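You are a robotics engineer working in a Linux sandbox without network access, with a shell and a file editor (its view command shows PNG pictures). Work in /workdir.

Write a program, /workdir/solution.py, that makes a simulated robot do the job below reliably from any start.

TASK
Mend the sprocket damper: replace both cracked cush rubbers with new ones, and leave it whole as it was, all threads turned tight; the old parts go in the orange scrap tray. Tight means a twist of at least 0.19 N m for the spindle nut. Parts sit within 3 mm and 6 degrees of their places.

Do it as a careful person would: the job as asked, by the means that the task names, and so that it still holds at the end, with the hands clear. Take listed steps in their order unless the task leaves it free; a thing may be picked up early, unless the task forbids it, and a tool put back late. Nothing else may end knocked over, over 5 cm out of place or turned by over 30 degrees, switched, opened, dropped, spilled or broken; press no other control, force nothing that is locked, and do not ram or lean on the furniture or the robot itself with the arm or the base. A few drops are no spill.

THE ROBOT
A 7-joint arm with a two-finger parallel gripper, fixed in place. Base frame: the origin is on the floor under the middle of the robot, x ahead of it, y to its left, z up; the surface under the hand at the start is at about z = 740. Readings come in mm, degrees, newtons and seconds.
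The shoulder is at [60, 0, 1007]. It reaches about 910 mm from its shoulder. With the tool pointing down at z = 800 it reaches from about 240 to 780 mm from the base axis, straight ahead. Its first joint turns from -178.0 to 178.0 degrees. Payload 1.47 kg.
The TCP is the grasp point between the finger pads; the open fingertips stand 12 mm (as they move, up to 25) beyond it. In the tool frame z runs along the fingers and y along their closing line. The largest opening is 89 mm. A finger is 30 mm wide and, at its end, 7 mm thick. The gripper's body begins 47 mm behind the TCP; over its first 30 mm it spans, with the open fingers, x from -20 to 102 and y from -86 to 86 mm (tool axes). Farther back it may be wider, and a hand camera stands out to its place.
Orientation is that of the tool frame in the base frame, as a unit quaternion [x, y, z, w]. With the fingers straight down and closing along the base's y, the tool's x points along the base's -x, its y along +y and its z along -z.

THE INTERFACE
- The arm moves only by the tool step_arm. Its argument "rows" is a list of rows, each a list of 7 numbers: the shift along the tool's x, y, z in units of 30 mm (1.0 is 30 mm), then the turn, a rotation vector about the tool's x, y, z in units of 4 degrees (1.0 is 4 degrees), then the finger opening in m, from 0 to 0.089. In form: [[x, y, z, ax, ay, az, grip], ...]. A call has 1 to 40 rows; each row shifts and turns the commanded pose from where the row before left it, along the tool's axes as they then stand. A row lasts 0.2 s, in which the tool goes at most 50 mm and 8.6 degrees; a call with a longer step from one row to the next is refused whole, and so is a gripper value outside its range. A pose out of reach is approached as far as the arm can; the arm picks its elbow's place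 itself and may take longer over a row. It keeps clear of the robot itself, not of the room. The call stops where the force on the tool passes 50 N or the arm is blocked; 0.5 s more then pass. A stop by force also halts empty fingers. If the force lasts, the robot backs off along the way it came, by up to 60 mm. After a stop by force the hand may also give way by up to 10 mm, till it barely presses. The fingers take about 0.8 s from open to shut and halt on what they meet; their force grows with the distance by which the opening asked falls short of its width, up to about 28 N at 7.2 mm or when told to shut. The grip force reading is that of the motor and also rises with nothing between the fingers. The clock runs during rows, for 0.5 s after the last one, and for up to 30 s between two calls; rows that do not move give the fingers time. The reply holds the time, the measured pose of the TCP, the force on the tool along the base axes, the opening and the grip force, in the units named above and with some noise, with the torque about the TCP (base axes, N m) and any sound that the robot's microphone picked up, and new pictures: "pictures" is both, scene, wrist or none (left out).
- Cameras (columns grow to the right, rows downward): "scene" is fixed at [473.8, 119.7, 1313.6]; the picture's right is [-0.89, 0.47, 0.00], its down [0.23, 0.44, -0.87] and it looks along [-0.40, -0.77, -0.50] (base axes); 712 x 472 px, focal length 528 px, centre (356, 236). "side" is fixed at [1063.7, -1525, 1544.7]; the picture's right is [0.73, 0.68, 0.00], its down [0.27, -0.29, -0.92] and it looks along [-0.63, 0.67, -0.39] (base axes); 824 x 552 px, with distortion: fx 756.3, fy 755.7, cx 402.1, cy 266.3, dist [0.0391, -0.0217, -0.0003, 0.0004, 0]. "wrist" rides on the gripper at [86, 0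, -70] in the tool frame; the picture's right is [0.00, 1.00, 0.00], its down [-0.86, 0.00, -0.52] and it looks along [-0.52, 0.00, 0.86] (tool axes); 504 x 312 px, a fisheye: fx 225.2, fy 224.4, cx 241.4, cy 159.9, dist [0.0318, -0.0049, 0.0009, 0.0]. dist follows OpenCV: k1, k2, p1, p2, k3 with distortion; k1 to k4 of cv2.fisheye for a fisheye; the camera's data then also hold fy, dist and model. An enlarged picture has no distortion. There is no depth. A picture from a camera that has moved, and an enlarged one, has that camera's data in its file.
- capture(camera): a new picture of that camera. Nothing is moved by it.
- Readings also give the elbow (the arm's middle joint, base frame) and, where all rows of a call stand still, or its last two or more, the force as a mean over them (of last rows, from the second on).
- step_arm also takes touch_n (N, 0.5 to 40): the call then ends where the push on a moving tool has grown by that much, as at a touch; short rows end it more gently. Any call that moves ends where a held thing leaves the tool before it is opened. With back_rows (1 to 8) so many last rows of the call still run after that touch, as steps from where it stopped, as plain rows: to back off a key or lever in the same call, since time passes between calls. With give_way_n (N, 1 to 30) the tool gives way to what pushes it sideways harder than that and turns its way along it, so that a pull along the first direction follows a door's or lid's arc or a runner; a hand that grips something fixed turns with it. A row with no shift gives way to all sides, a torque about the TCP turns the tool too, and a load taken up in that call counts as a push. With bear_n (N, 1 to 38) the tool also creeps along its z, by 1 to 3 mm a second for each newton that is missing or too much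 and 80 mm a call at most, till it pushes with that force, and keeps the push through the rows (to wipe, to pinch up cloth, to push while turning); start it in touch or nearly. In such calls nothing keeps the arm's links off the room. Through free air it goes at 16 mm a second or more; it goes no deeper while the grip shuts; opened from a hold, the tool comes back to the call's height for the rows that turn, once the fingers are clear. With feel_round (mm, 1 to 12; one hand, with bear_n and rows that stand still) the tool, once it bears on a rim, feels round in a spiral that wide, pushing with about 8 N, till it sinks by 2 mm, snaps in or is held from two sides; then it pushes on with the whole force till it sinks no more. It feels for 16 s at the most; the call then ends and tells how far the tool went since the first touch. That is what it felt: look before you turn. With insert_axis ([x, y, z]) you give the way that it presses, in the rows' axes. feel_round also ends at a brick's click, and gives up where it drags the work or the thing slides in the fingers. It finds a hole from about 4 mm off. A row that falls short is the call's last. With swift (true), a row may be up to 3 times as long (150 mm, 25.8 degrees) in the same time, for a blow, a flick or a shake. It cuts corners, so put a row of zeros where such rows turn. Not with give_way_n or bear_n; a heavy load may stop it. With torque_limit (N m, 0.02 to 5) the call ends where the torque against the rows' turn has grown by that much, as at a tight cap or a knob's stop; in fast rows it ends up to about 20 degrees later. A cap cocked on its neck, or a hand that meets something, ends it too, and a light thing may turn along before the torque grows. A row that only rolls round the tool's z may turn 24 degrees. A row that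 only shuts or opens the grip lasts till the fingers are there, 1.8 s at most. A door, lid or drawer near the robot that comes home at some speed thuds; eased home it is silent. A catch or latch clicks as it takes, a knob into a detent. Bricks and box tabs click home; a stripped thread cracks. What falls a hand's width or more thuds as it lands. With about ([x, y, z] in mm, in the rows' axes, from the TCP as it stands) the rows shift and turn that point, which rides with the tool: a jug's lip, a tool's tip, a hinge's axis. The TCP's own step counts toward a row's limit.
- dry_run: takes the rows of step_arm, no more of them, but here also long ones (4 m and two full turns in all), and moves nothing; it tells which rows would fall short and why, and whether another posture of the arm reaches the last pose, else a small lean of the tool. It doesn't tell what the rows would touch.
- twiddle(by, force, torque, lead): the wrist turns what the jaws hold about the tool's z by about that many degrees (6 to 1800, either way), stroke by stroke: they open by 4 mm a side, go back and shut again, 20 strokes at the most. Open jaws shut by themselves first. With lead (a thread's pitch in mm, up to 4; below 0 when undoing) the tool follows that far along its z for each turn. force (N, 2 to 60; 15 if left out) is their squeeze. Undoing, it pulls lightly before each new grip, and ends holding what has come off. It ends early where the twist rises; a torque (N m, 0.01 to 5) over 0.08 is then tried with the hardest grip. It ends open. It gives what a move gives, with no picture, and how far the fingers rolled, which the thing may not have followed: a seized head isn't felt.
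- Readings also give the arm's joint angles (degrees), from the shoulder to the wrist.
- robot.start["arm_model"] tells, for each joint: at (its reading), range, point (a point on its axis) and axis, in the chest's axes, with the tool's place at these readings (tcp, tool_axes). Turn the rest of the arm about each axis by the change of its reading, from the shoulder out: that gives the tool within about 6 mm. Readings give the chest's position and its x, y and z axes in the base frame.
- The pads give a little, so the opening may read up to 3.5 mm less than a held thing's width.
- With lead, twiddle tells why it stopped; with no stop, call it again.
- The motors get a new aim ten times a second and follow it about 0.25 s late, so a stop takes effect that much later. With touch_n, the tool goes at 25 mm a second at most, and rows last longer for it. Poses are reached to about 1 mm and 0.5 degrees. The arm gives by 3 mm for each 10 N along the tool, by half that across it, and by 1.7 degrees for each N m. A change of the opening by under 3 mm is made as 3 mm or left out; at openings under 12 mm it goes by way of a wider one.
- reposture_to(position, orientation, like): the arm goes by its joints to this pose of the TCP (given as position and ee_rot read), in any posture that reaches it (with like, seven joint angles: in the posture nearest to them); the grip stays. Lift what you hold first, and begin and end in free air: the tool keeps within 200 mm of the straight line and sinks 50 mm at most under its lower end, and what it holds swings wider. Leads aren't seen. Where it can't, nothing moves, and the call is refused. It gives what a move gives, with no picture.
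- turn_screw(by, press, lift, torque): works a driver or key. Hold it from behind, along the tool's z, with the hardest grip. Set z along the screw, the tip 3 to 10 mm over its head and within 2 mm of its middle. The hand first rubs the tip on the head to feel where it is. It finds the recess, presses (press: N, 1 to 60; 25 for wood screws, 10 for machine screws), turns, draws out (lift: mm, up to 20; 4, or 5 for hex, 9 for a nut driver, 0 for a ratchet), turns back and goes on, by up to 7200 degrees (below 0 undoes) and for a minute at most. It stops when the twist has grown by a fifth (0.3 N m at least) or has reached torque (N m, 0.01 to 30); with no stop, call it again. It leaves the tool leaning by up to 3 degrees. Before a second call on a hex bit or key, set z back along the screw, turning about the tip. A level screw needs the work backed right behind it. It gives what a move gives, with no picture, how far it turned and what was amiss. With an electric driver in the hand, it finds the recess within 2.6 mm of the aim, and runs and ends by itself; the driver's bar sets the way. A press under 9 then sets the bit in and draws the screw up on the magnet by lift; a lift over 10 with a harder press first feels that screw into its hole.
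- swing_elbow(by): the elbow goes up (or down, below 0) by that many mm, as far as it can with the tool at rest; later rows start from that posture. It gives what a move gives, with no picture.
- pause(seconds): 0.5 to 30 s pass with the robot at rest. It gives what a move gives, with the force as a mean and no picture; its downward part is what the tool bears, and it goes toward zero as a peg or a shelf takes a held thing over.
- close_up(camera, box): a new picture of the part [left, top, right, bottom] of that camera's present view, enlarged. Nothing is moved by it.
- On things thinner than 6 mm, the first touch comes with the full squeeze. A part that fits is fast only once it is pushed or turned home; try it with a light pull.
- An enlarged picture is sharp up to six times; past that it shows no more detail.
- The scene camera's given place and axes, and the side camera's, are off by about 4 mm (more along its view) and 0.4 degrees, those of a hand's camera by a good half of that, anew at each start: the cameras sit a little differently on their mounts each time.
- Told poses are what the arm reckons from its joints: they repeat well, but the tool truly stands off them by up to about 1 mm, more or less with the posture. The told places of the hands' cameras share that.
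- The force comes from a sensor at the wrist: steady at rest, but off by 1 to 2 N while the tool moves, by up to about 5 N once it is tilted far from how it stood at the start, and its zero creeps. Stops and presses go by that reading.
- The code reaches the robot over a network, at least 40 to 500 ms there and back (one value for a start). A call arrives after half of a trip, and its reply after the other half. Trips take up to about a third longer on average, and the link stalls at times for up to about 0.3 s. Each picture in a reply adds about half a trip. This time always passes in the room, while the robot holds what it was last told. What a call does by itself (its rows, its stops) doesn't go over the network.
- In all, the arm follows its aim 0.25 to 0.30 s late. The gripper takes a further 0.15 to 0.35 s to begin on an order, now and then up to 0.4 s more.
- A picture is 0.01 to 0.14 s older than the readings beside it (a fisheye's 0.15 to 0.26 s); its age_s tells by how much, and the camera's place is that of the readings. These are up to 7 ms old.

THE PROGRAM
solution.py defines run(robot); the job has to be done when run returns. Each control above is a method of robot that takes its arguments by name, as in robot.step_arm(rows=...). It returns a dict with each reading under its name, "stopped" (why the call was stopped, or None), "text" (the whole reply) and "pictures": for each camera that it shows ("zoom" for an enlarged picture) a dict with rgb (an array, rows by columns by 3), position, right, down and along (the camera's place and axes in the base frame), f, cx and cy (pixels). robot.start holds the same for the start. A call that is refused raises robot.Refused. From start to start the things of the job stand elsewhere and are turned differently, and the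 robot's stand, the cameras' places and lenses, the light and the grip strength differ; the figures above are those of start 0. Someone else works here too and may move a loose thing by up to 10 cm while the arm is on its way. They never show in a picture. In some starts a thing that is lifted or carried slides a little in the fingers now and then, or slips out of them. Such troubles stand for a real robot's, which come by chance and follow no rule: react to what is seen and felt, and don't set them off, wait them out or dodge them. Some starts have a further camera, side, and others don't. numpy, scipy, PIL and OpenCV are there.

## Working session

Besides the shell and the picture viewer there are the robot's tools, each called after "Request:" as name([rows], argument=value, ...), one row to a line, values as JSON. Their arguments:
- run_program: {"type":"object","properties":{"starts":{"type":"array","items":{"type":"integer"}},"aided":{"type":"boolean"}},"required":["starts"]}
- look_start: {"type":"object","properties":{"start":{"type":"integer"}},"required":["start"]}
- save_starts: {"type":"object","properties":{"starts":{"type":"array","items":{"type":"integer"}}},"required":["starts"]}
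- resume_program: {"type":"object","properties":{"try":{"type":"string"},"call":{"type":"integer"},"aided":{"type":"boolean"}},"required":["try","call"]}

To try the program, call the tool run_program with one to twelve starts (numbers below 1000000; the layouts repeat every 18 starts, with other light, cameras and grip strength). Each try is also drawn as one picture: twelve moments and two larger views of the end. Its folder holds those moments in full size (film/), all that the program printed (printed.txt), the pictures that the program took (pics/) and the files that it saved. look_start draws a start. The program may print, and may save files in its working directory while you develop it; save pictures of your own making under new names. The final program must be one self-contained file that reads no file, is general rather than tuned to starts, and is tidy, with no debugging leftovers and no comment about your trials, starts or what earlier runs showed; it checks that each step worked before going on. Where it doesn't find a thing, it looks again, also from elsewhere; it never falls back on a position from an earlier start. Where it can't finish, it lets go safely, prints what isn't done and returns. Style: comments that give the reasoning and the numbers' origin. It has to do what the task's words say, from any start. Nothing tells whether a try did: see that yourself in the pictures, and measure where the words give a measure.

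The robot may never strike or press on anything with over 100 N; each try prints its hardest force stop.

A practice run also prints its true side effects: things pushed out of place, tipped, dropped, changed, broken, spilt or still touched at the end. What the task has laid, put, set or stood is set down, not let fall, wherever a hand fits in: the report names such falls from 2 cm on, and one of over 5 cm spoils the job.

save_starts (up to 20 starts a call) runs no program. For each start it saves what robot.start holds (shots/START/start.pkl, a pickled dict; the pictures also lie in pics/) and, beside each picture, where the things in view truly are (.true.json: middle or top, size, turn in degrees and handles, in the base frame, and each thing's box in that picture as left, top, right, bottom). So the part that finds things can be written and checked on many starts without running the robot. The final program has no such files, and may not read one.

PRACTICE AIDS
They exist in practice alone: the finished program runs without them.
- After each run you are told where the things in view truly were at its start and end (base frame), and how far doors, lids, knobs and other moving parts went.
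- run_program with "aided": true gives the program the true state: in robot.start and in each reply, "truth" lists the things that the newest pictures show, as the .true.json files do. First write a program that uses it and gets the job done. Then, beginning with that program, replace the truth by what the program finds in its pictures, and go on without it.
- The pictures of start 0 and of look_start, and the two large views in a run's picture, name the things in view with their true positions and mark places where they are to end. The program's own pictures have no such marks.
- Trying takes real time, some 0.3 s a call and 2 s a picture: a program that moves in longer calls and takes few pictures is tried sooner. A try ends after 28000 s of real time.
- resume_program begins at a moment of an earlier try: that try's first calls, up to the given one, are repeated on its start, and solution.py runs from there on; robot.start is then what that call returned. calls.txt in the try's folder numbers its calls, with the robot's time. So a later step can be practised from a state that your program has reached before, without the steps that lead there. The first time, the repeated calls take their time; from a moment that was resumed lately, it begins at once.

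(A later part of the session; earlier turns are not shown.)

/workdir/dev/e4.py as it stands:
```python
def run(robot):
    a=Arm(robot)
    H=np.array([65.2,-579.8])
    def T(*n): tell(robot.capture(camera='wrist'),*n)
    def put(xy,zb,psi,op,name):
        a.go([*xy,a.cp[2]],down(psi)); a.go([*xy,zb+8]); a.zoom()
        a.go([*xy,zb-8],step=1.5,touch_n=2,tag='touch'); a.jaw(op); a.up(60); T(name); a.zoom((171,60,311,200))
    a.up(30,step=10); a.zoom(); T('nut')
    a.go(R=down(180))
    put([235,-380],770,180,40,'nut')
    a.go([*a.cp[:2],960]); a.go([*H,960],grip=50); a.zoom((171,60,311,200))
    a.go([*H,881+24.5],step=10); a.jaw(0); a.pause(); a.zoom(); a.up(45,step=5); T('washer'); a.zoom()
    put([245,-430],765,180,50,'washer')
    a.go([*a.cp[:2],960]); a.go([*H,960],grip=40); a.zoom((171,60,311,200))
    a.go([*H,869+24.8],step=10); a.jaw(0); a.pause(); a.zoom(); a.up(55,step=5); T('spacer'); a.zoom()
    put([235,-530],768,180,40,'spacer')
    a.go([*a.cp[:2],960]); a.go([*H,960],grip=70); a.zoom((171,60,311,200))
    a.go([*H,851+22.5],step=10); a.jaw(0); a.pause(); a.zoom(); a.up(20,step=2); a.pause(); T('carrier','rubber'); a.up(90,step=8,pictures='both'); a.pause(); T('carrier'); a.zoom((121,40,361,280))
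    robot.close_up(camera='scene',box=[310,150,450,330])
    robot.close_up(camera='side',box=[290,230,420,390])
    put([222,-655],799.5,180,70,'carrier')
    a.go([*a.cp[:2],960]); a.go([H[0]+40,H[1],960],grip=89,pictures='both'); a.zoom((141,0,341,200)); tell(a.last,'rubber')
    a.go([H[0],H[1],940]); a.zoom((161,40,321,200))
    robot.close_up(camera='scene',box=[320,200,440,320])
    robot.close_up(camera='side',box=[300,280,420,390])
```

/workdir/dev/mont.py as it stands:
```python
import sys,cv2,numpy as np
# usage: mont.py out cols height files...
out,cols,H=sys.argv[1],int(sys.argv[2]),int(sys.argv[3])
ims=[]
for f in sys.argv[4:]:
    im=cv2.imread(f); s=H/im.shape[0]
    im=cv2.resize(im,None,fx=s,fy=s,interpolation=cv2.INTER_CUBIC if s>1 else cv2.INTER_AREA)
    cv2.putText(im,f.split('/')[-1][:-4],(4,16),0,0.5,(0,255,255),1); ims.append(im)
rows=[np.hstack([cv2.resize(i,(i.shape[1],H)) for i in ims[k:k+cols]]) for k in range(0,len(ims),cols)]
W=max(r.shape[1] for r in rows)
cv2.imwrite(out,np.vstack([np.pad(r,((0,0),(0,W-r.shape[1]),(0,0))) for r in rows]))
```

```bash
cd /workdir && R=$(ls -d runs/* | tail -1); cat $R/printed.txt | cut -c1-200; ls $R/pics | grep png | tr '\n' ' '
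```

```text
go t 232.6 p [64.8, -580.4, 961.0] e [-0.1 -0.1  0.2] er [0. 0. 0.] psi 89.5 F [0.0, 0.2, 0.0] T [-0.04, 0.0, -0.01] gap 24.0 28.1 q7 -173.4 stop 
    T spindle nut [64.0, -580.0, 938.0] 0.0 2
go t 235.2 p [65.7, -579.9, 959.5] e [ 0.8  0.4 -1.3] er [  0.6   0.8 -55.8] psi 124.2 F [-0.1, 0.7, -0.1] T [-0.12, -0.03, 0.0] gap 24.0 28.3 q7 -175.1 stop 
go t 237.6 p [326.3, -607.5, 957.0] e [  91.3 -227.5   -3.8] er [  0.2   1.  -55.9] psi 124.0 F [-0.3, -0.1, 0.4] T [-0.02, -0.03, 0.01] gap 24.0 28.1 q7 -166.3 stop 
go t 240.3 p [324.4, -605.3, 774.4] e [  89.4 -225.3   -3.6] er [  0.2   1.  -55.9] psi 124.0 F [0.2, 0.4, 0.3] T [-0.08, 0.03, 0.0] gap 24.0 27.5 q7 -161.3 stop 
touch t 243.2 p [324.5, -604.9, 758.0] e [  89.5 -224.9   -4. ] er [  0.2   1.  -55.9] psi 124.0 F [-0.1, 0.3, 0.1] T [-0.06, -0.02, 0.0] gap 24.0 27.8 q7 -161.3 stop 
jaw 40 t 244.4 p [324.5, -604.9, 758.0] e [  89.5 -224.9   -4. ] er [  0.2   1.  -55.9] psi 124.0 F [-0.2, 0.2, 0.4] T [-0.05, -0.03, 0.0] gap 40.4 0.1 q7 -161.3 stop 
go t 245.4 p [324.7, -605.8, 817.8] e [  89.7 -225.8   -4.2] er [  0.2   1.  -55.9] psi 124.0 F [0.0, -0.1, 0.1] T [0.0, -0.01, 0.0] gap 40.4 0.2 q7 -161.5 stop 
    T spindle nut [1139.0, -1282.0, 38.0] 12.0 35
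go t 247.3 p [326.3, -607.3, 955.9] e [  91.3 -227.3   -4.1] er [  0.4   0.8 -55.8] psi 124.2 F [0.0, 0.3, 0.0] T [-0.06, -0.01, 0.0] gap 40.4 0.1 q7 -166.4 stop 
go t 249.7 p [66.0, -579.0, 958.8] e [ 0.8  0.8 -1.2] er [  0.2   0.8 -55.7] psi 124.3 F [-0.3, 0.2, 0.9] T [-0.04, -0.07, 0.0] gap 50.4 0.1 q7 -174.9 stop 
go t 251.5 p [64.9, -579.0, 903.8] e [-0.3  0.8 -1.7] er [  0.2   1.  -55.8] psi 124.2 F [-0.1, 0.1, 0.5] T [-0.04, -0.02, 0.0] gap 50.4 0.0 q7 -174.2 stop 
jaw 0 t 253.4 p [64.5, -578.7, 904.0] e [-0.7  1.1 -1.5] er [  0.    1.  -55.9] psi 124.0 F [-1.3, -2.0, 0.6] T [-0.1, 0.02, 0.0] gap 34.4 28.1 q7 -174.1 stop 
pause t 254.5 p [64.5, -578.7, 904.0] e [-0.7  1.1 -1.5] er [  0.    1.  -55.9] psi 124.0 F [-1.3, -1.9, 0.6] T [-0.1, 0.02, 0.0] gap 34.4 28.1 q7 -174.1 stop 
go t 256.9 p [65.4, -579.5, 949.6] e [ 0.2  0.3 -0.9] er [  0.1   1.  -55.9] psi 124.0 F [-0.6, 0.7, -0.2] T [-0.11, -0.08, -0.01] gap 34.4 27.4 q7 -174.7 stop 
go t 259.4 p [290.1, -642.9, 945.5] e [  45.1 -212.9   -5. ] er [  0.4   0.8 -55.9] psi 124.0 F [0.0, 0.4, 0.3] T [-0.07, -0.02, 0.01] gap 34.4 27.9 q7 -175.2 stop 
go t 262.0 p [287.4, -642.1, 769.3] e [  42.4 -212.1   -3.7] er [  0.2   0.8 -56. ] psi 123.9 F [0.1, 0.2, 0.3] T [-0.05, 0.01, 0.0] gap 34.4 27.9 q7 -168.3 stop 
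touch t 263.5 p [288.1, -642.2, 765.2] e [  43.1 -212.2    0. ] er [  0.4   0.8 -55.9] psi 124.0 F [-0.1, 0.2, 1.1] T [-0.08, 0.01, 0.0] gap 34.4 27.8 q7 -168.3 stop stopped in row 5: the force on the
jaw 50 t 265.5 p [288.1, -642.2, 765.2] e [  43.1 -212.2    0. ] er [  0.4   0.8 -55.9] psi 124.0 F [0.0, 0.4, 0.7] T [-0.07, 0.0, 0.0] gap 50.4 0.1 q7 -168.3 stop 
go t 266.5 p [289.0, -642.2, 825.0] e [  44.  -212.2   -0.2] er [  0.2   0.8 -55.9] psi 124.0 F [0.0, 0.3, 0.1] T [-0.05, 0.0, 0.0] gap 50.4 0.2 q7 -168.8 stop 
go t 268.4 p [289.6, -643.2, 946.7] e [  44.6 -213.2  -13.3] er [  0.4   0.8 -55.9] psi 124.0 F [0.1, 0.3, 0.4] T [-0.07, 0.01, 0.0] gap 50.4 0.1 q7 -175.5 stop 
go t 270.6 p [65.3, -577.0, 948.4] e [  0.1   2.8 -11.6] er [  0.2   0.6 -55.9] psi 124.1 F [0.3, 0.6, 0.4] T [-0.1, 0.04, 0.01] gap 40.4 0.0 q7 -174.4 stop 
go t 273.3 p [65.3, -576.8, 890.0] e [ 0.1  3.  -3.8] er [ -0.1   0.2 -55.7] psi 124.3 F [0.7, 2.9, 13.3] T [-0.04, -0.07, 0.0] gap 41.6 2.6 q7 -173.7 stop 
jaw 0 t 274.9 p [63.5, -578.0, 891.7] e [-1.7  1.8 -2.1] er [  0.    0.  -55.9] psi 124.1 F [-1.4, -1.4, 15.5] T [-0.07, 0.03, 0.03] gap 24.8 28.0 q7 -173.8 stop 
pause t 275.9 p [63.5, -578.0, 891.7] e [-1.7  1.8 -2.1] er [  0.    0.  -55.9] psi 124.1 F [-1.5, -1.5, 15.5] T [-0.06, 0.01, 0.04] gap 24.8 28.0 q7 -173.8 stop 
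go t 278.8 p [64.7, -577.2, 937.8] e [ -0.5   2.6 -11. ] er [  0.1   0.6 -55.9] psi 124.0 F [0.2, 0.2, -0.2] T [-0.04, 0.04, 0.0] gap 24.8 27.7 q7 -174.3 stop 
go t 280.1 p [111.9, -616.4, 936.3] e [-123.1  -86.4  -12.5] er [  0.    0.6 -55.9] psi 124.0 F [0.1, 0.2, 0.2] T [-0.04, 0.0, 0.01] gap 24.8 27.8 q7 -175.4 stop 
go t 281.6 p [112.3, -616.2, 870.6] e [0. 0. 0.] er [0. 0. 0.] psi 124.3 F [0.7, 2.0, 5.8] T [0.0, 0.0, -0.01] gap 24.8 28.4 q7 -174.1 stop stopped in row 5: the force on the tool passed its limit at 
   >> joints allow a turn about the tool's z of: [350.0, 0.0] | stops so far: 1, the hardest at 73 N | stopped in row 5: the force on the tool passed its limit at 73 N (the readings are from after the
touch t 282.7 p [112.2, -616.6, 870.7] e [ 0.1 -0.3 -0.1] er [-0.1 -0.2  0. ] psi 124.3 F [0.1, 0.3, 1.5] T [-0.03, -0.01, 0.01] gap 24.8 27.9 q7 -174.1 stop stopped in row 2: the force on the tool ch
jaw 40 t 283.9 p [111.3, -616.6, 869.8] e [-0.8 -0.3 -1. ] er [-0.1 -0.2  0. ] psi 124.3 F [0.1, 0.2, 0.4] T [-0.05, 0.0, 0.0] gap 40.0 0.1 q7 -174.2 stop 
go t 284.9 p [111.6, -617.0, 929.6] e [-0.5 -0.7 -1.2] er [-0.1 -0.2  0. ] psi 124.3 F [0.0, -0.3, 0.0] T [0.02, 0.0, -0.01] gap 40.0 0.1 q7 -175.4 stop 
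go t 285.8 p [110.6, -616.7, 939.1] e [ -1.5  -0.4 -20.9] er [-0.1 -0.1 -0.5] psi 123.8 F [0.3, 0.5, 0.3] T [-0.08, 0.04, 0.01] gap 40.0 0.0 q7 -175.2 stop 
go t 287.3 p [64.2, -579.5, 938.8] e [ -1.    0.3 -21.2] er [-0.1 -0.1 -0.5] psi 123.8 F [0.2, 0.3, 0.4] T [-0.06, 0.02, 0.0] gap 70.0 0.0 q7 -174.3 stop 
go t 290.7 p [64.3, -580.7, 861.0] e [ -0.9  -0.9 -12.5] er [-0.3 -0.3 -0.3] psi 124.1 F [-0.9, 3.7, 16.5] T [0.4, 0.1, -0.03] gap 78.8 10.0 q7 -173.7 stop 
jaw 0 t 292.8 p [65.3, -580.8, 868.4] e [ 0.1 -1.  -5.1] er [-0.4 -0.3 -0.1] psi 124.2 F [-1.0, 5.1, 25.2] T [0.36, -0.06, 0.24] gap 48.0 27.9 q7 -173.9 stop 
pause t 293.8 p [65.3, -580.8, 868.4] e [ 0.1 -1.  -5.1] er [-0.4 -0.3 -0.1] psi 124.2 F [-1.0, 5.0, 25.2] T [0.37, -0.04, 0.25] gap 48.0 27.4 q7 -173.9 stop 
go t 296.5 p [65.1, -580.5, 868.5] e [ -0.1  -0.7 -25. ] er [-0.2 -0.3 -0.4] psi 123.9 F [2.5, -2.9, -4.8] T [-0.15, -0.02, 0.13] gap 48.0 27.3 q7 -173.6 stop 
pause t 297.6 p [65.1, -580.4, 868.5] e [ -0.1  -0.6 -25. ] er [-0.2 -0.3 -0.1] psi 124.2 F [2.4, -3.1, -4.5] T [-0.15, -0.03, 0.12] gap 48.0 27.5 q7 -173.8 stop 
go t 300.6 p [64.0, -580.5, 962.1] e [ -1.2  -0.7 -21.4] er [-0.1 -0.2 -0.4] psi 123.9 F [0.4, 0.4, -7.0] T [-0.07, 0.07, 0.0] gap 47.6 26.8 q7 -175.0 stop 
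pause t 301.7 p [64.0, -580.5, 961.9] e [ -1.2  -0.7 -21.6] er [-0.1 -0.2 -0.4] psi 123.9 F [0.3, 0.5, -6.9] T [-0.07, 0.05, 0.0] gap 47.6 26.9 q7 -175.0 stop 
go t 302.8 p [66.1, -581.5, 961.7] e [-155.9   73.5  -21.8] er [  0.    0.1 -55.5] psi 124.5 F [0.1, 0.4, -6.6] T [-0.06, 0.02, 0.0] gap 47.6 26.5 q7 -175.4 stop 
go t 304.5 p [65.8, -581.5, 868.7] e [0. 0. 0.] er [0. 0. 0.] psi 125.0 F [1.1, 2.7, -0.3] T [0.02, 0.35, 0.19] gap 47.6 26.7 q7 -174.7 stop stopped in row 6: the force on the tool passed its limit at
   >> joints allow a turn about the tool's z of: [350.0, 0.0] | stops so far: 2, the hardest at 81 N | stopped in row 6: the force on the tool passed its limit at 81 N (the readings are from after the
touch t 305.7 p [65.8, -581.5, 868.7] e [0. 0. 0.] er [0. 0. 0.] psi 125.0 F [0.2, 1.2, -4.3] T [-0.11, 0.03, 0.07] gap 47.6 27.0 q7 -174.7 stop stopped in row 3: the force on the tool changed by as m
jaw 70 t 307.1 p [65.1, -582.6, 868.5] e [-0.7 -1.1 -0.2] er [-0.4 -0.3 -0. ] psi 125.0 F [0.2, 0.5, 0.4] T [-0.08, 0.03, 0.0] gap 70.4 0.0 q7 -174.8 stop 
go t 308.0 p [65.0, -581.6, 927.5] e [-0.8 -0.1 -1.2] er [-0.4 -0.2 -0. ] psi 125.0 F [0.1, 0.6, 0.5] T [-0.1, 0.01, 0.0] gap 70.4 0.1 q7 -175.3 stop 
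go t 309.2 p [64.3, -581.1, 952.1] e [-1.5  0.4 -7.9] er [-0.3 -0.3 -0.5] psi 124.5 F [-0.1, 0.3, 0.5] T [-0.06, -0.02, 0.0] gap 70.4 0.1 q7 -175.2 stop 
go t 310.1 p [103.0, -579.9, 952.5] e [-2.2 -0.1 -7.5] er [-0.4 -0.2 -0.5] psi 124.5 F [0.5, 0.1, 0.4] T [-0.03, 0.08, 0.01] gap 88.8 0.0 q7 -171.4 stop 
go t 311.5 p [63.2, -579.9, 932.3] e [-2.  -0.1 -7.7] er [-0.3 -0.4 -0.5] psi 124.5 F [0.1, 0.4, 0.4] T [-0.07, 0.01, 0.01] gap 88.8 0.1 q7 -174.8 stop 
048_zoom.png 049_wrist.png 053_zoom.png 058_wrist.png 059_zoom.png 062_zoom.png 066_zoom.png 068_wrist.png 069_zoom.png 073_zoom.png 077_wrist.png 078_zoom.png 081_zoom.png 086_zoom.png 088_wrist.png 089_zoom.png 092_zoom.png 096_wrist.png 097_zoom.png 100_zoom.png 105_zoom.png 108_wrist.png 109_scene.png 109_wrist.png 111_wrist.png 112_zoom.png 113_zoom.png 114_zoom.png 117_zoom.png 121_wrist.png 122_zoom.png 124_scene.png 124_wrist.png 125_zoom.png 127_zoom.png 128_zoom.png 129_zoom.png 
```

```bash
cd /workdir && cat > dev/base.py <<'E'
import numpy as np, cv2, pickle, time
from scipy.spatial.transform import Rotation as Rot
np.set_printoptions(precision=2, suppress=True, linewidth=160)
def down(psi, lean=0.0):
    a=np.radians(psi)
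    R=np.array([[np.cos(a),np.sin(a),0],[np.sin(a),-np.cos(a),0],[0,0,-1.0]])
    return R@Rot.from_euler('y',lean,degrees=True).as_matrix()
def wrap(a,m=360): return (a+m/2)%m-m/2
def az(p): return np.degrees(np.arctan2(p[1],p[0]-60))
def reach(g): return np.interp(g,[0,12,24,30,36,45,56,70,89],[24.1,24.9,24.9,24.8,24.5,23.3,21.8,18.6,12.2])
class Arm:
    def __init__(s,robot):
        s.r=robot; s.last=robot.start; s.grip=min(0.089,robot.start['finger_gap']/1000)
        if robot.start['gripper_force']>5: s.grip=0
        s.sync()
    def sync(s): s.cp,s.cR=s.p,s.R
    @property
    def p(s): return np.array(s.last['position'],float)
    @property
    def R(s): return Rot.from_quat(s.last['ee_rot']).as_matrix()
    @property
    def psi(s): R=s.R; return np.degrees(np.arctan2(R[0,1],-R[1,1]))
    @property
    def cpsi(s): R=s.cR; return np.degrees(np.arctan2(R[0,1],-R[1,1]))
    def show(s,tag=''):
        l=s.last
        print(tag,'t',l['t'],'p',l['position'],'e',(s.p-s.cp).round(1),'er',np.degrees(Rot.from_matrix(s.R@s.cR.T).as_rotvec()).round(1),'psi %.1f'%s.psi,'F',l['ft_force'],'T',l['wrist_torque'],'gap',l['finger_gap'],l['gripper_force'],'q7',l['joint angles'][6],'stop',(l['stopped'] or '')[:40])
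    def note(s):
        print('   >>',' | '.join(x for x in s.last['text'].split('\n') if x.split(':')[0] not in('t','position','ee_rot','ft_force','wrist_torque','finger_gap','gripper_force','joint angles','elbow','chest position','chest axes')))
    def rows(s,p,psi,lean,step=30,turn=8):
        p0,R0,psi0=s.cp,s.cR,s.cpsi
        q=s.last['joint angles'][6]+wrap(az(p)-az(p0))
        d=min((wrap(psi-psi0)+k for k in(-360,0,360)),key=lambda d:max(abs(q-d),170)*10+abs(d))
        tilt0=Rot.from_matrix(down(psi0).T@R0).as_rotvec(degrees=True); tilt1=np.array([0,lean,0])
        n=max(1,int(np.ceil(max(np.linalg.norm(p-p0)/step,(abs(d)+np.linalg.norm(tilt1-tilt0))/turn))))
        out=[];Rk=R0
        for k in range(1,n+1):
            Rn=down(psi0+d*k/n)@Rot.from_rotvec(tilt0+(tilt1-tilt0)*k/n,degrees=True).as_matrix()
            out.append([*(Rk.T@(p-p0)/n/30),*(Rot.from_matrix(Rk.T@Rn).as_rotvec(degrees=True)/4),s.grip]); Rk=Rn
        return [[float(v) for v in r] for r in out]
    def go(s,p=None,psi=None,lean=0,step=30,turn=8,grip=None,still=0,tag='go',**kw):
        if grip is not None: s.grip=grip/1000
        p=s.cp if p is None else np.array(p,float); psi=s.cpsi if psi is None else psi
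        p0=s.cp
        rows=s.rows(p,psi,lean,step,turn)+[[0]*6+[s.grip]]*still
        for i in range(0,len(rows),40):
            s.last=s.r.step_arm(rows=rows[i:i+40],**kw)
            if s.last['stopped']: break
        s.cp,s.cR=p,down(psi,lean)
        if s.last['stopped'] or 'bear_n' in kw or 'give_way_n' in kw:
            if 'touch_n' in kw:
                d=(p-p0)/np.linalg.norm(p-p0); s.cp=p0+d*((s.p-p0)@d)
            else: s.sync()
        s.show(tag)
        if s.last['stopped'] and 'touch_n' not in kw: s.note()
        if np.linalg.norm(s.p-s.cp)>12 or abs(wrap(s.psi-s.cpsi))>4: s.note(); raise RuntimeError('off course')
        return s.last
    def up(s,dz,**kw): return s.go(s.cp+[0,0,dz],**kw)
    def jaw(s,g,n=1,**kw):
        s.grip=g/1000
        s.last=s.r.step_arm(rows=[[0]*6+[s.grip]]*n,**kw); s.show('jaw %g'%g); return s.last
    def pause(s,t=0.5): s.last=s.r.pause(seconds=t); s.show('pause')
    def tw(s,**kw):
        s.last=s.r.twiddle(**kw); s.show('twiddle %s'%kw); s.note(); s.sync()
        s.grip=0 if s.last['gripper_force']>4 else s.last['finger_gap']/1000
    def zoom(s,box=(171,90,311,230),cam='wrist'): return s.r.close_up(camera=cam,box=list(box))
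def truth(r,name): return [t for t in r['truth'] if name in t['name']]
def tell(r,*names):
    for t in r['truth']:
        if any(n in t['name'] for n in names): print('    T',t['name'],t['centre'],t['yaw'],t['tilt'])
E
sed -i 's/down(psi))/psi)/; s/a.go(R=down(180))/a.go(psi=180)/' dev/e4.py
cat dev/base.py dev/e4.py > solution.py
```

```text
(no output)
```

Request:
resume_program(try="005_start0", call=34, aided=true)

```text
start 0: the program ran to its end; ended at 320 s after 79 calls; force stops 0; side effects: none; picture: runs/007_start0/film.png
truly, at the start (base frame, mm): black cush rubber middle [193.0, -469.0, 753.0], turned -89.0 degrees; black cush rubber middle [100.0, -606.0, 819.0], turned 90.0 degrees; black cush rubber middle [205.0, -296.0, 753.0], turned -70.0 degrees; black cush rubber middle [51.0, -538.0, 819.0], turned 90.0 degrees; sprocket carrier middle [65.0, -580.0, 840.0], turned 90.0 degrees; wheel spacer middle [65.0, -580.0, 874.0], turned 90.0 degrees; spindle washer middle [65.0, -580.0, 884.0], turned 90.0 degrees; spindle nut middle [65.0, -580.0, 893.0], turned 90.0 degrees; cracked cush rubber middle [51.0, -622.0, 819.0], turned 90.0 degrees; cracked cush rubber middle [100.0, -554.0, 819.0], turned 90.0 degrees; w scrap top [89.0, -394.0, 744.0], turned 86.0 degrees; orange scrap tray middle [89.0, -394.0, 755.0], turned 86.0 degrees; sprocket damper leaflet middle [-136.0, -497.0, 873.0], turned 90.0 degrees
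truly, at the end (base frame, mm): black cush rubber middle [21.0, -580.0, 819.0], turned 90.0 degrees; black cush rubber middle [193.0, -469.0, 753.0], turned -89.0 degrees; black cush rubber middle [100.0, -606.0, 819.0], turned 90.0 degrees; black cush rubber middle [205.0, -296.0, 753.0], turned -70.0 degrees; black cush rubber middle [51.0, -538.0, 819.0], turned 90.0 degrees; sprocket carrier middle [222.0, -655.0, 766.0], turned 90.0 degrees; wheel spacer middle [235.0, -531.0, 748.0], turned 90.0 degrees; spindle washer middle [245.0, -431.0, 742.0], turned 90.0 degrees; spindle nut middle [235.0, -380.0, 747.0], turned 91.0 degrees; cracked cush rubber middle [51.0, -622.0, 819.0], turned 90.0 degrees; cracked cush rubber middle [100.0, -554.0, 819.0], turned 90.0 degrees; w scrap top [89.0, -394.0, 744.0], turned 86.0 degrees; sprocket damper leaflet middle [-136.0, -497.0, 873.0], turned 90.0 degrees; orange scrap tray middle [89.0, -394.0, 755.0], turned 86.0 degrees
0.3, -6.5] T [-0.06, 0.01, 0.0] gap 50.0 27.8 q7 83.2 stop 
    T black cush rubber [193.0, -469.0, 753.0] -89.0 0
    T black cush rubber [100.0, -606.0, 819.0] 90.0 0
    T black cush rubber [205.0, -296.0, 753.0] -70.0 0
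    T black cush rubber [51.0, -538.0, 819.0] 90.0 0
    T sprocket carrier [65.0, -580.0, 859.0] 90.0 0
    T cracked cush rubber [51.0, -622.0, 819.0] 90.0 0
    T cracked cush rubber [100.0, -554.0, 819.0] 90.0 0
go t 304.0 p [65.1, -579.6, 983.1] e [-0.1  0.2 -0.4] er [ 0.1 -0.2  0.1] psi -179.9 F [0.0, 0.3, -6.3] T [-0.06, 0.0, 0.0] gap 50.0 28.0 q7 84.5 stop 
pause t 305.1 p [65.1, -579.7, 983.0] e [-0.1  0.1 -0.5] er [ 0.1 -0.2  0.1] psi -179.9 F [0.1, 0.4, -6.4] T [-0.07, 0.01, 0.0] gap 50.0 27.7 q7 84.5 stop 
    T sprocket carrier [65.0, -580.0, 950.0] 90.0 0
go t 307.9 p [221.9, -654.7, 984.2] e [-0.1  0.3  0.7] er [ 0.1 -0.1  0.1] psi -179.9 F [0.2, 0.3, -5.9] T [-0.07, 0.02, 0.0] gap 50.0 28.0 q7 99.3 stop 
go t 309.9 p [222.1, -654.3, 808.6] e [0.1 0.7 1.1] er [ 0.1 -0.2  0.1] psi -179.9 F [-0.1, 0.3, -6.5] T [-0.05, -0.02, 0.01] gap 50.0 27.4 q7 96.5 stop 
touch t 312.2 p [222.2, -654.0, 799.5] e [0.2 1.  0. ] er [ 0.1 -0.2  0.1] psi -179.9 F [0.0, 1.0, -4.7] T [-0.1, 0.0, 0.01] gap 50.0 27.8 q7 96.4 stop stopped in row 8: the force on the tool 
jaw 70 t 314.3 p [222.3, -654.0, 798.5] e [ 0.3  1.  -1. ] er [ 0.1 -0.2  0.1] psi -179.9 F [0.2, 0.4, 0.4] T [-0.07, 0.01, 0.01] gap 69.6 0.1 q7 96.4 stop 
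go t 315.5 p [221.5, -654.7, 859.0] e [-0.5  0.3 -0.5] er [ 0.1 -0.1  0.1] psi -179.9 F [0.2, 0.2, 0.7] T [-0.05, 0.02, 0.01] gap 69.6 0.0 q7 97.0 stop 
    T sprocket carrier [222.0, -655.0, 766.0] 90.0 0
go t 317.2 p [221.4, -655.0, 959.2] e [-0.6  0.  -0.8] er [ 0.1 -0.2  0.1] psi -179.9 F [0.2, 0.4, 0.8] T [-0.07, 0.02, 0.01] gap 69.6 0.0 q7 98.3 stop 
go t 318.9 p [104.1, -579.4, 959.1] e [-1.1  0.4 -0.9] er [-0.  -0.2  0.1] psi -179.9 F [0.0, 0.3, 0.7] T [-0.06, 0.0, 0.0] gap 88.8 0.0 q7 87.7 stop 
    T black cush rubber [21.0, -580.0, 819.0] 90.0 0
    T black cush rubber [193.0, -469.0, 753.0] -89.0 0
    T black cush rubber [100.0, -606.0, 819.0] 90.0 0
    T black cush rubber [205.0, -296.0, 753.0] -70.0 0
    T black cush rubber [51.0, -538.0, 819.0] 90.0 0
    T cracked cush rubber [51.0, -622.0, 819.0] 90.0 0
    T cracked cush rubber [100.0, -554.0, 819.0] 90.0 0
go t 320.0 p [64.7, -579.2, 939.4] e [-0.5  0.6 -0.6] er [-0.  -0.2  0.1] psi -179.9 F [0.1, 0.4, 0.7] T [-0.06, 0.01, 0.0] gap 88.8 0.0 q7 83.2 stop
```

```bash
cd /workdir && R=$(ls -d runs/* | tail -1); cat $R/printed.txt | cut -c1-200; ls $R/pics | grep png | tr '\n' ' '
```

```text
go t 232.6 p [65.2, -580.0, 960.3] e [ 0.3  0.3 -0.5] er [ 0.   0.2 -0. ] psi 89.5 F [0.0, 0.0, -0.1] T [-0.02, 0.0, -0.01] gap 24.0 27.7 q7 -173.8 stop 
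    T spindle nut [65.0, -580.0, 938.0] 0.0 1
go t 240.2 p [65.1, -581.1, 960.5] e [ 0.2 -0.8 -0.3] er [-0.  -0.1  0. ] psi 180.0 F [0.1, 0.2, 0.3] T [-0.04, 0.01, 0.0] gap 24.0 27.6 q7 85.7 stop 
go t 242.6 p [235.2, -379.5, 960.9] e [0.2 0.5 0.1] er [-0.1  0.   0.1] psi -179.9 F [0.1, 0.4, 0.3] T [-0.07, 0.0, 0.0] gap 24.0 28.1 q7 116.0 stop 
go t 244.6 p [235.3, -380.2, 778.3] e [ 0.3 -0.2  0.3] er [-0.  -0.1  0.1] psi -179.9 F [0.0, 0.3, -0.1] T [-0.07, 0.0, 0.0] gap 24.0 27.9 q7 113.0 stop 
touch t 246.6 p [235.7, -379.9, 770.5] e [0.7 0.1 0. ] er [-0.  -0.1  0.1] psi -179.9 F [0.0, -0.1, 0.7] T [-0.03, -0.01, 0.0] gap 24.0 28.1 q7 112.8 stop stopped in row 7: the force on the tool 
jaw 40 t 247.8 p [235.7, -379.8, 770.4] e [ 0.7  0.2 -0.1] er [-0.  -0.1  0.1] psi -179.9 F [0.0, 0.1, 0.4] T [-0.03, 0.0, 0.0] gap 40.4 0.2 q7 112.8 stop 
go t 248.8 p [234.7, -379.1, 831.0] e [-0.3  0.9  0.5] er [-0.1 -0.1  0.1] psi -179.9 F [0.0, 0.3, 0.3] T [-0.05, -0.01, 0.0] gap 40.4 0.1 q7 114.2 stop 
    T spindle nut [235.0, -381.0, 747.0] 90.0 0
go t 250.5 p [235.2, -379.9, 960.1] e [0.2 0.1 0.1] er [-0.1 -0.1  0.1] psi -179.9 F [0.3, 0.0, 0.4] T [-0.02, 0.03, 0.0] gap 40.4 0.0 q7 115.7 stop 
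go t 252.9 p [65.2, -579.9, 959.9] e [ 0.  -0.1 -0.1] er [-0.  -0.2  0.2] psi -179.8 F [0.4, 0.5, 0.4] T [-0.11, 0.05, 0.0] gap 50.4 0.1 q7 85.5 stop 
go t 254.7 p [64.9, -579.6, 904.6] e [-0.3  0.2 -0.9] er [-0.  -0.1  0.1] psi -179.9 F [0.3, 0.2, 0.4] T [-0.04, 0.04, 0.0] gap 50.4 0.1 q7 84.7 stop 
jaw 0 t 256.6 p [64.9, -579.5, 905.2] e [-0.3  0.3 -0.3] er [-0.  -0.2  0.1] psi -179.9 F [0.4, 0.3, 0.5] T [-0.05, 0.06, 0.0] gap 36.0 27.8 q7 84.7 stop 
pause t 257.7 p [64.9, -579.5, 905.2] e [-0.3  0.3 -0.3] er [-0.  -0.2  0.1] psi -179.9 F [0.5, 0.3, 0.5] T [-0.05, 0.05, 0.0] gap 36.0 28.1 q7 84.7 stop 
go t 260.1 p [65.1, -579.1, 950.6] e [-0.1  0.7  0.1] er [-0.  -0.1  0.1] psi -179.9 F [0.1, 0.3, 0.1] T [-0.07, 0.01, -0.01] gap 36.0 28.1 q7 85.2 stop 
    T spindle washer [65.0, -580.0, 929.0] 90.0 0
go t 262.4 p [244.9, -429.5, 950.8] e [-0.1  0.5  0.3] er [-0.1 -0.1  0.1] psi -179.9 F [-0.2, -0.1, -0.3] T [0.01, -0.04, 0.0] gap 36.0 28.2 q7 113.0 stop 
go t 264.2 p [245.2, -430.1, 772.8] e [ 0.2 -0.1 -0.2] er [-0.1 -0.1  0.1] psi -179.9 F [0.2, -0.1, 0.4] T [0.0, 0.03, 0.0] gap 36.0 27.3 q7 109.3 stop 
touch t 266.5 p [244.9, -430.1, 764.2] e [-0.1 -0.1  0. ] er [-0.  -0.1  0.1] psi -179.9 F [0.2, 0.2, 0.8] T [-0.01, 0.04, 0.0] gap 36.0 28.1 q7 109.0 stop stopped in row 8: the force on the tool 
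jaw 50 t 267.7 p [244.9, -430.1, 764.2] e [-0.1 -0.1  0. ] er [-0.  -0.1  0.1] psi -179.9 F [0.2, -0.1, 0.5] T [-0.01, 0.02, 0.0] gap 49.6 0.0 q7 109.0 stop 
go t 268.7 p [245.5, -429.5, 824.2] e [0.5 0.5 0. ] er [-0.  -0.1  0.1] psi -179.9 F [0.3, 0.2, 0.3] T [-0.03, 0.04, -0.01] gap 49.6 0.0 q7 110.7 stop 
    T spindle washer [245.0, -431.0, 742.0] 90.0 0
go t 270.6 p [244.8, -430.3, 960.4] e [-0.2 -0.3  0.4] er [-0.  -0.1  0.1] psi -179.9 F [0.1, 0.4, 0.7] T [-0.08, 0.01, 0.0] gap 49.6 0.1 q7 113.0 stop 
go t 272.8 p [64.8, -579.7, 960.0] e [-0.4  0.1  0. ] er [ 0.1 -0.2  0.2] psi -179.8 F [0.1, 0.2, 0.4] T [-0.04, 0.02, 0.0] gap 39.6 0.0 q7 85.1 stop 
go t 274.8 p [64.9, -579.3, 893.1] e [-0.3  0.5 -0.7] er [ 0.1 -0.2  0.1] psi -179.9 F [0.1, 0.1, 0.2] T [-0.03, 0.02, 0.0] gap 39.6 0.1 q7 84.0 stop 
jaw 0 t 276.0 p [65.0, -579.3, 893.3] e [-0.2  0.5 -0.5] er [-0.  -0.2  0.1] psi -179.9 F [0.3, 0.3, 0.6] T [-0.04, 0.04, 0.0] gap 26.0 27.4 q7 84.0 stop 
pause t 277.0 p [65.0, -579.3, 893.3] e [-0.2  0.5 -0.5] er [-0.  -0.2  0.1] psi -179.9 F [0.3, 0.2, 0.6] T [-0.04, 0.03, 0.0] gap 26.0 27.9 q7 84.0 stop 
go t 279.9 p [64.7, -579.3, 949.2] e [-0.5  0.5  0.4] er [-0.  -0.2  0.1] psi -179.9 F [0.1, 0.4, -0.3] T [-0.07, 0.01, 0.0] gap 26.0 27.6 q7 84.7 stop 
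    T wheel spacer [64.0, -580.0, 930.0] 90.0 0
go t 281.8 p [234.1, -530.0, 948.4] e [-0.9  0.  -0.4] er [-0.  -0.1  0.1] psi -179.9 F [-0.1, 0.3, 0.0] T [-0.05, -0.01, 0.0] gap 26.0 27.5 q7 104.1 stop 
go t 283.6 p [234.9, -530.6, 776.1] e [-0.1 -0.6  0.1] er [-0.  -0.1  0.1] psi -179.9 F [0.1, 0.1, 0.2] T [-0.04, 0.0, 0.0] gap 26.0 27.5 q7 101.1 stop 
touch t 285.9 p [235.1, -530.1, 767.3] e [ 0.1 -0.1  0. ] er [-0.  -0.1  0.1] psi -179.9 F [0.3, 0.3, 0.7] T [-0.04, 0.05, 0.01] gap 26.0 28.1 q7 100.9 stop stopped in row 8: the force on the tool 
jaw 40 t 287.3 p [235.0, -530.1, 767.3] e [ 0.  -0.1  0. ] er [-0.  -0.1  0.1] psi -179.9 F [0.3, 0.2, 0.4] T [-0.04, 0.04, 0.0] gap 40.0 0.1 q7 100.9 stop 
go t 288.2 p [234.5, -528.9, 827.0] e [-0.5  1.1 -0.3] er [-0.  -0.1  0.2] psi -179.8 F [0.2, 0.3, 0.3] T [-0.05, 0.01, 0.0] gap 40.0 0.0 q7 102.0 stop 
    T wheel spacer [235.0, -531.0, 748.0] 90.0 0
go t 290.0 p [234.7, -529.4, 960.1] e [-0.3  0.6  0.1] er [-0.  -0.1  0.1] psi -179.9 F [0.0, 0.0, 0.4] T [0.0, -0.01, 0.0] gap 40.0 0.0 q7 104.2 stop 
go t 291.8 p [65.0, -579.3, 959.8] e [-0.2  0.5 -0.2] er [ 0.1 -0.2  0.2] psi -179.8 F [0.1, 0.2, 0.1] T [-0.04, 0.01, 0.0] gap 70.0 0.0 q7 84.5 stop 
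go t 294.2 p [65.0, -579.5, 873.3] e [-0.2  0.3 -0.2] er [-0.  -0.2  0.2] psi -179.8 F [0.1, 0.2, 0.4] T [-0.04, 0.0, 0.01] gap 70.0 0.1 q7 82.8 stop 
jaw 0 t 296.2 p [64.9, -579.1, 873.3] e [-0.3  0.7 -0.2] er [ 0.1 -0.1  0.2] psi -179.8 F [0.2, 1.8, 2.0] T [0.13, -0.02, 0.04] gap 50.0 27.8 q7 82.8 stop 
pause t 297.2 p [65.0, -579.0, 873.3] e [-0.2  0.8 -0.2] er [ 0.1 -0.2  0.2] psi -179.8 F [0.2, 2.6, 1.4] T [-0.25, 0.06, 0.0] gap 50.0 28.1 q7 82.8 stop 
go t 299.9 p [65.1, -579.4, 893.2] e [-0.1  0.4 -0.3] er [ 0.1 -0.2  0.1] psi -179.9 F [0.1, 0.3, -6.5] T [-0.06, 0.01, 0.0] gap 50.0 27.3 q7 83.2 stop 
pause t 300.9 p [65.1, -579.3, 892.8] e [-0.1  0.5 -0.7] er [ 0.1 -0.2  0.1] psi -179.9 F [0.1, 0.3, -6.5] T [-0.06, 0.01, 0.0] gap 50.0 27.8 q7 83.2 stop 
    T black cush rubber [193.0, -469.0, 753.0] -89.0 0
    T black cush rubber [100.0, -606.0, 819.0] 90.0 0
    T black cush rubber [205.0, -296.0, 753.0] -70.0 0
    T black cush rubber [51.0, -538.0, 819.0] 90.0 0
    T sprocket carrier [65.0, -580.0, 859.0] 90.0 0
    T cracked cush rubber [51.0, -622.0, 819.0] 90.0 0
    T cracked cush rubber [100.0, -554.0, 819.0] 90.0 0
go t 304.0 p [65.1, -579.6, 983.1] e [-0.1  0.2 -0.4] er [ 0.1 -0.2  0.1] psi -179.9 F [0.0, 0.3, -6.3] T [-0.06, 0.0, 0.0] gap 50.0 28.0 q7 84.5 stop 
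pause t 305.1 p [65.1, -579.7, 983.0] e [-0.1  0.1 -0.5] er [ 0.1 -0.2  0.1] psi -179.9 F [0.1, 0.4, -6.4] T [-0.07, 0.01, 0.0] gap 50.0 27.7 q7 84.5 stop 
    T sprocket carrier [65.0, -580.0, 950.0] 90.0 0
go t 307.9 p [221.9, -654.7, 984.2] e [-0.1  0.3  0.7] er [ 0.1 -0.1  0.1] psi -179.9 F [0.2, 0.3, -5.9] T [-0.07, 0.02, 0.0] gap 50.0 28.0 q7 99.3 stop 
go t 309.9 p [222.1, -654.3, 808.6] e [0.1 0.7 1.1] er [ 0.1 -0.2  0.1] psi -179.9 F [-0.1, 0.3, -6.5] T [-0.05, -0.02, 0.01] gap 50.0 27.4 q7 96.5 stop 
touch t 312.2 p [222.2, -654.0, 799.5] e [0.2 1.  0. ] er [ 0.1 -0.2  0.1] psi -179.9 F [0.0, 1.0, -4.7] T [-0.1, 0.0, 0.01] gap 50.0 27.8 q7 96.4 stop stopped in row 8: the force on the tool 
jaw 70 t 314.3 p [222.3, -654.0, 798.5] e [ 0.3  1.  -1. ] er [ 0.1 -0.2  0.1] psi -179.9 F [0.2, 0.4, 0.4] T [-0.07, 0.01, 0.01] gap 69.6 0.1 q7 96.4 stop 
go t 315.5 p [221.5, -654.7, 859.0] e [-0.5  0.3 -0.5] er [ 0.1 -0.1  0.1] psi -179.9 F [0.2, 0.2, 0.7] T [-0.05, 0.02, 0.01] gap 69.6 0.0 q7 97.0 stop 
    T sprocket carrier [222.0, -655.0, 766.0] 90.0 0
go t 317.2 p [221.4, -655.0, 959.2] e [-0.6  0.  -0.8] er [ 0.1 -0.2  0.1] psi -179.9 F [0.2, 0.4, 0.8] T [-0.07, 0.02, 0.01] gap 69.6 0.0 q7 98.3 stop 
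go t 318.9 p [104.1, -579.4, 959.1] e [-1.1  0.4 -0.9] er [-0.  -0.2  0.1] psi -179.9 F [0.0, 0.3, 0.7] T [-0.06, 0.0, 0.0] gap 88.8 0.0 q7 87.7 stop 
    T black cush rubber [21.0, -580.0, 819.0] 90.0 0
    T black cush rubber [193.0, -469.0, 753.0] -89.0 0
    T black cush rubber [100.0, -606.0, 819.0] 90.0 0
    T black cush rubber [205.0, -296.0, 753.0] -70.0 0
    T black cush rubber [51.0, -538.0, 819.0] 90.0 0
    T cracked cush rubber [51.0, -622.0, 819.0] 90.0 0
    T cracked cush rubber [100.0, -554.0, 819.0] 90.0 0
go t 320.0 p [64.7, -579.2, 939.4] e [-0.5  0.6 -0.6] er [-0.  -0.2  0.1] psi -179.9 F [0.1, 0.4, 0.7] T [-0.06, 0.01, 0.0] gap 88.8 0.0 q7 83.2 stop 
049_zoom.png 050_wrist.png 055_zoom.png 059_wrist.png 060_zoom.png 063_zoom.png 068_zoom.png 070_wrist.png 071_zoom.png 074_zoom.png 078_wrist.png 079_zoom.png 083_zoom.png 087_zoom.png 089_wrist.png 090_zoom.png 093_zoom.png 098_wrist.png 099_zoom.png 102_zoom.png 106_zoom.png 109_wrist.png 110_scene.png 110_wrist.png 112_wrist.png 113_zoom.png 114_zoom.png 115_zoom.png 118_zoom.png 122_wrist.png 123_zoom.png 125_scene.png 125_wrist.png 126_zoom.png 128_zoom.png 129_zoom.png 130_zoom.png 
```

```bash
cd /workdir && P=runs/007_start0/pics; python3 dev/mont.py pics/m1.png 4 450 $P/049_zoom.png $P/055_zoom.png $P/060_zoom.png $P/063_zoom.png $P/071_zoom.png $P/079_zoom.png $P/083_zoom.png $P/090_zoom.png $P/099_zoom.png $P/102_zoom.png $P/113_zoom.png $P/123_zoom.png;  python3 dev/mont.py pics/m2.png 3 600 $P/126_zoom.png $P/128_zoom.png $P/129_zoom.png $P/130_zoom.png $P/115_zoom.png
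```

```text
(no output)
```

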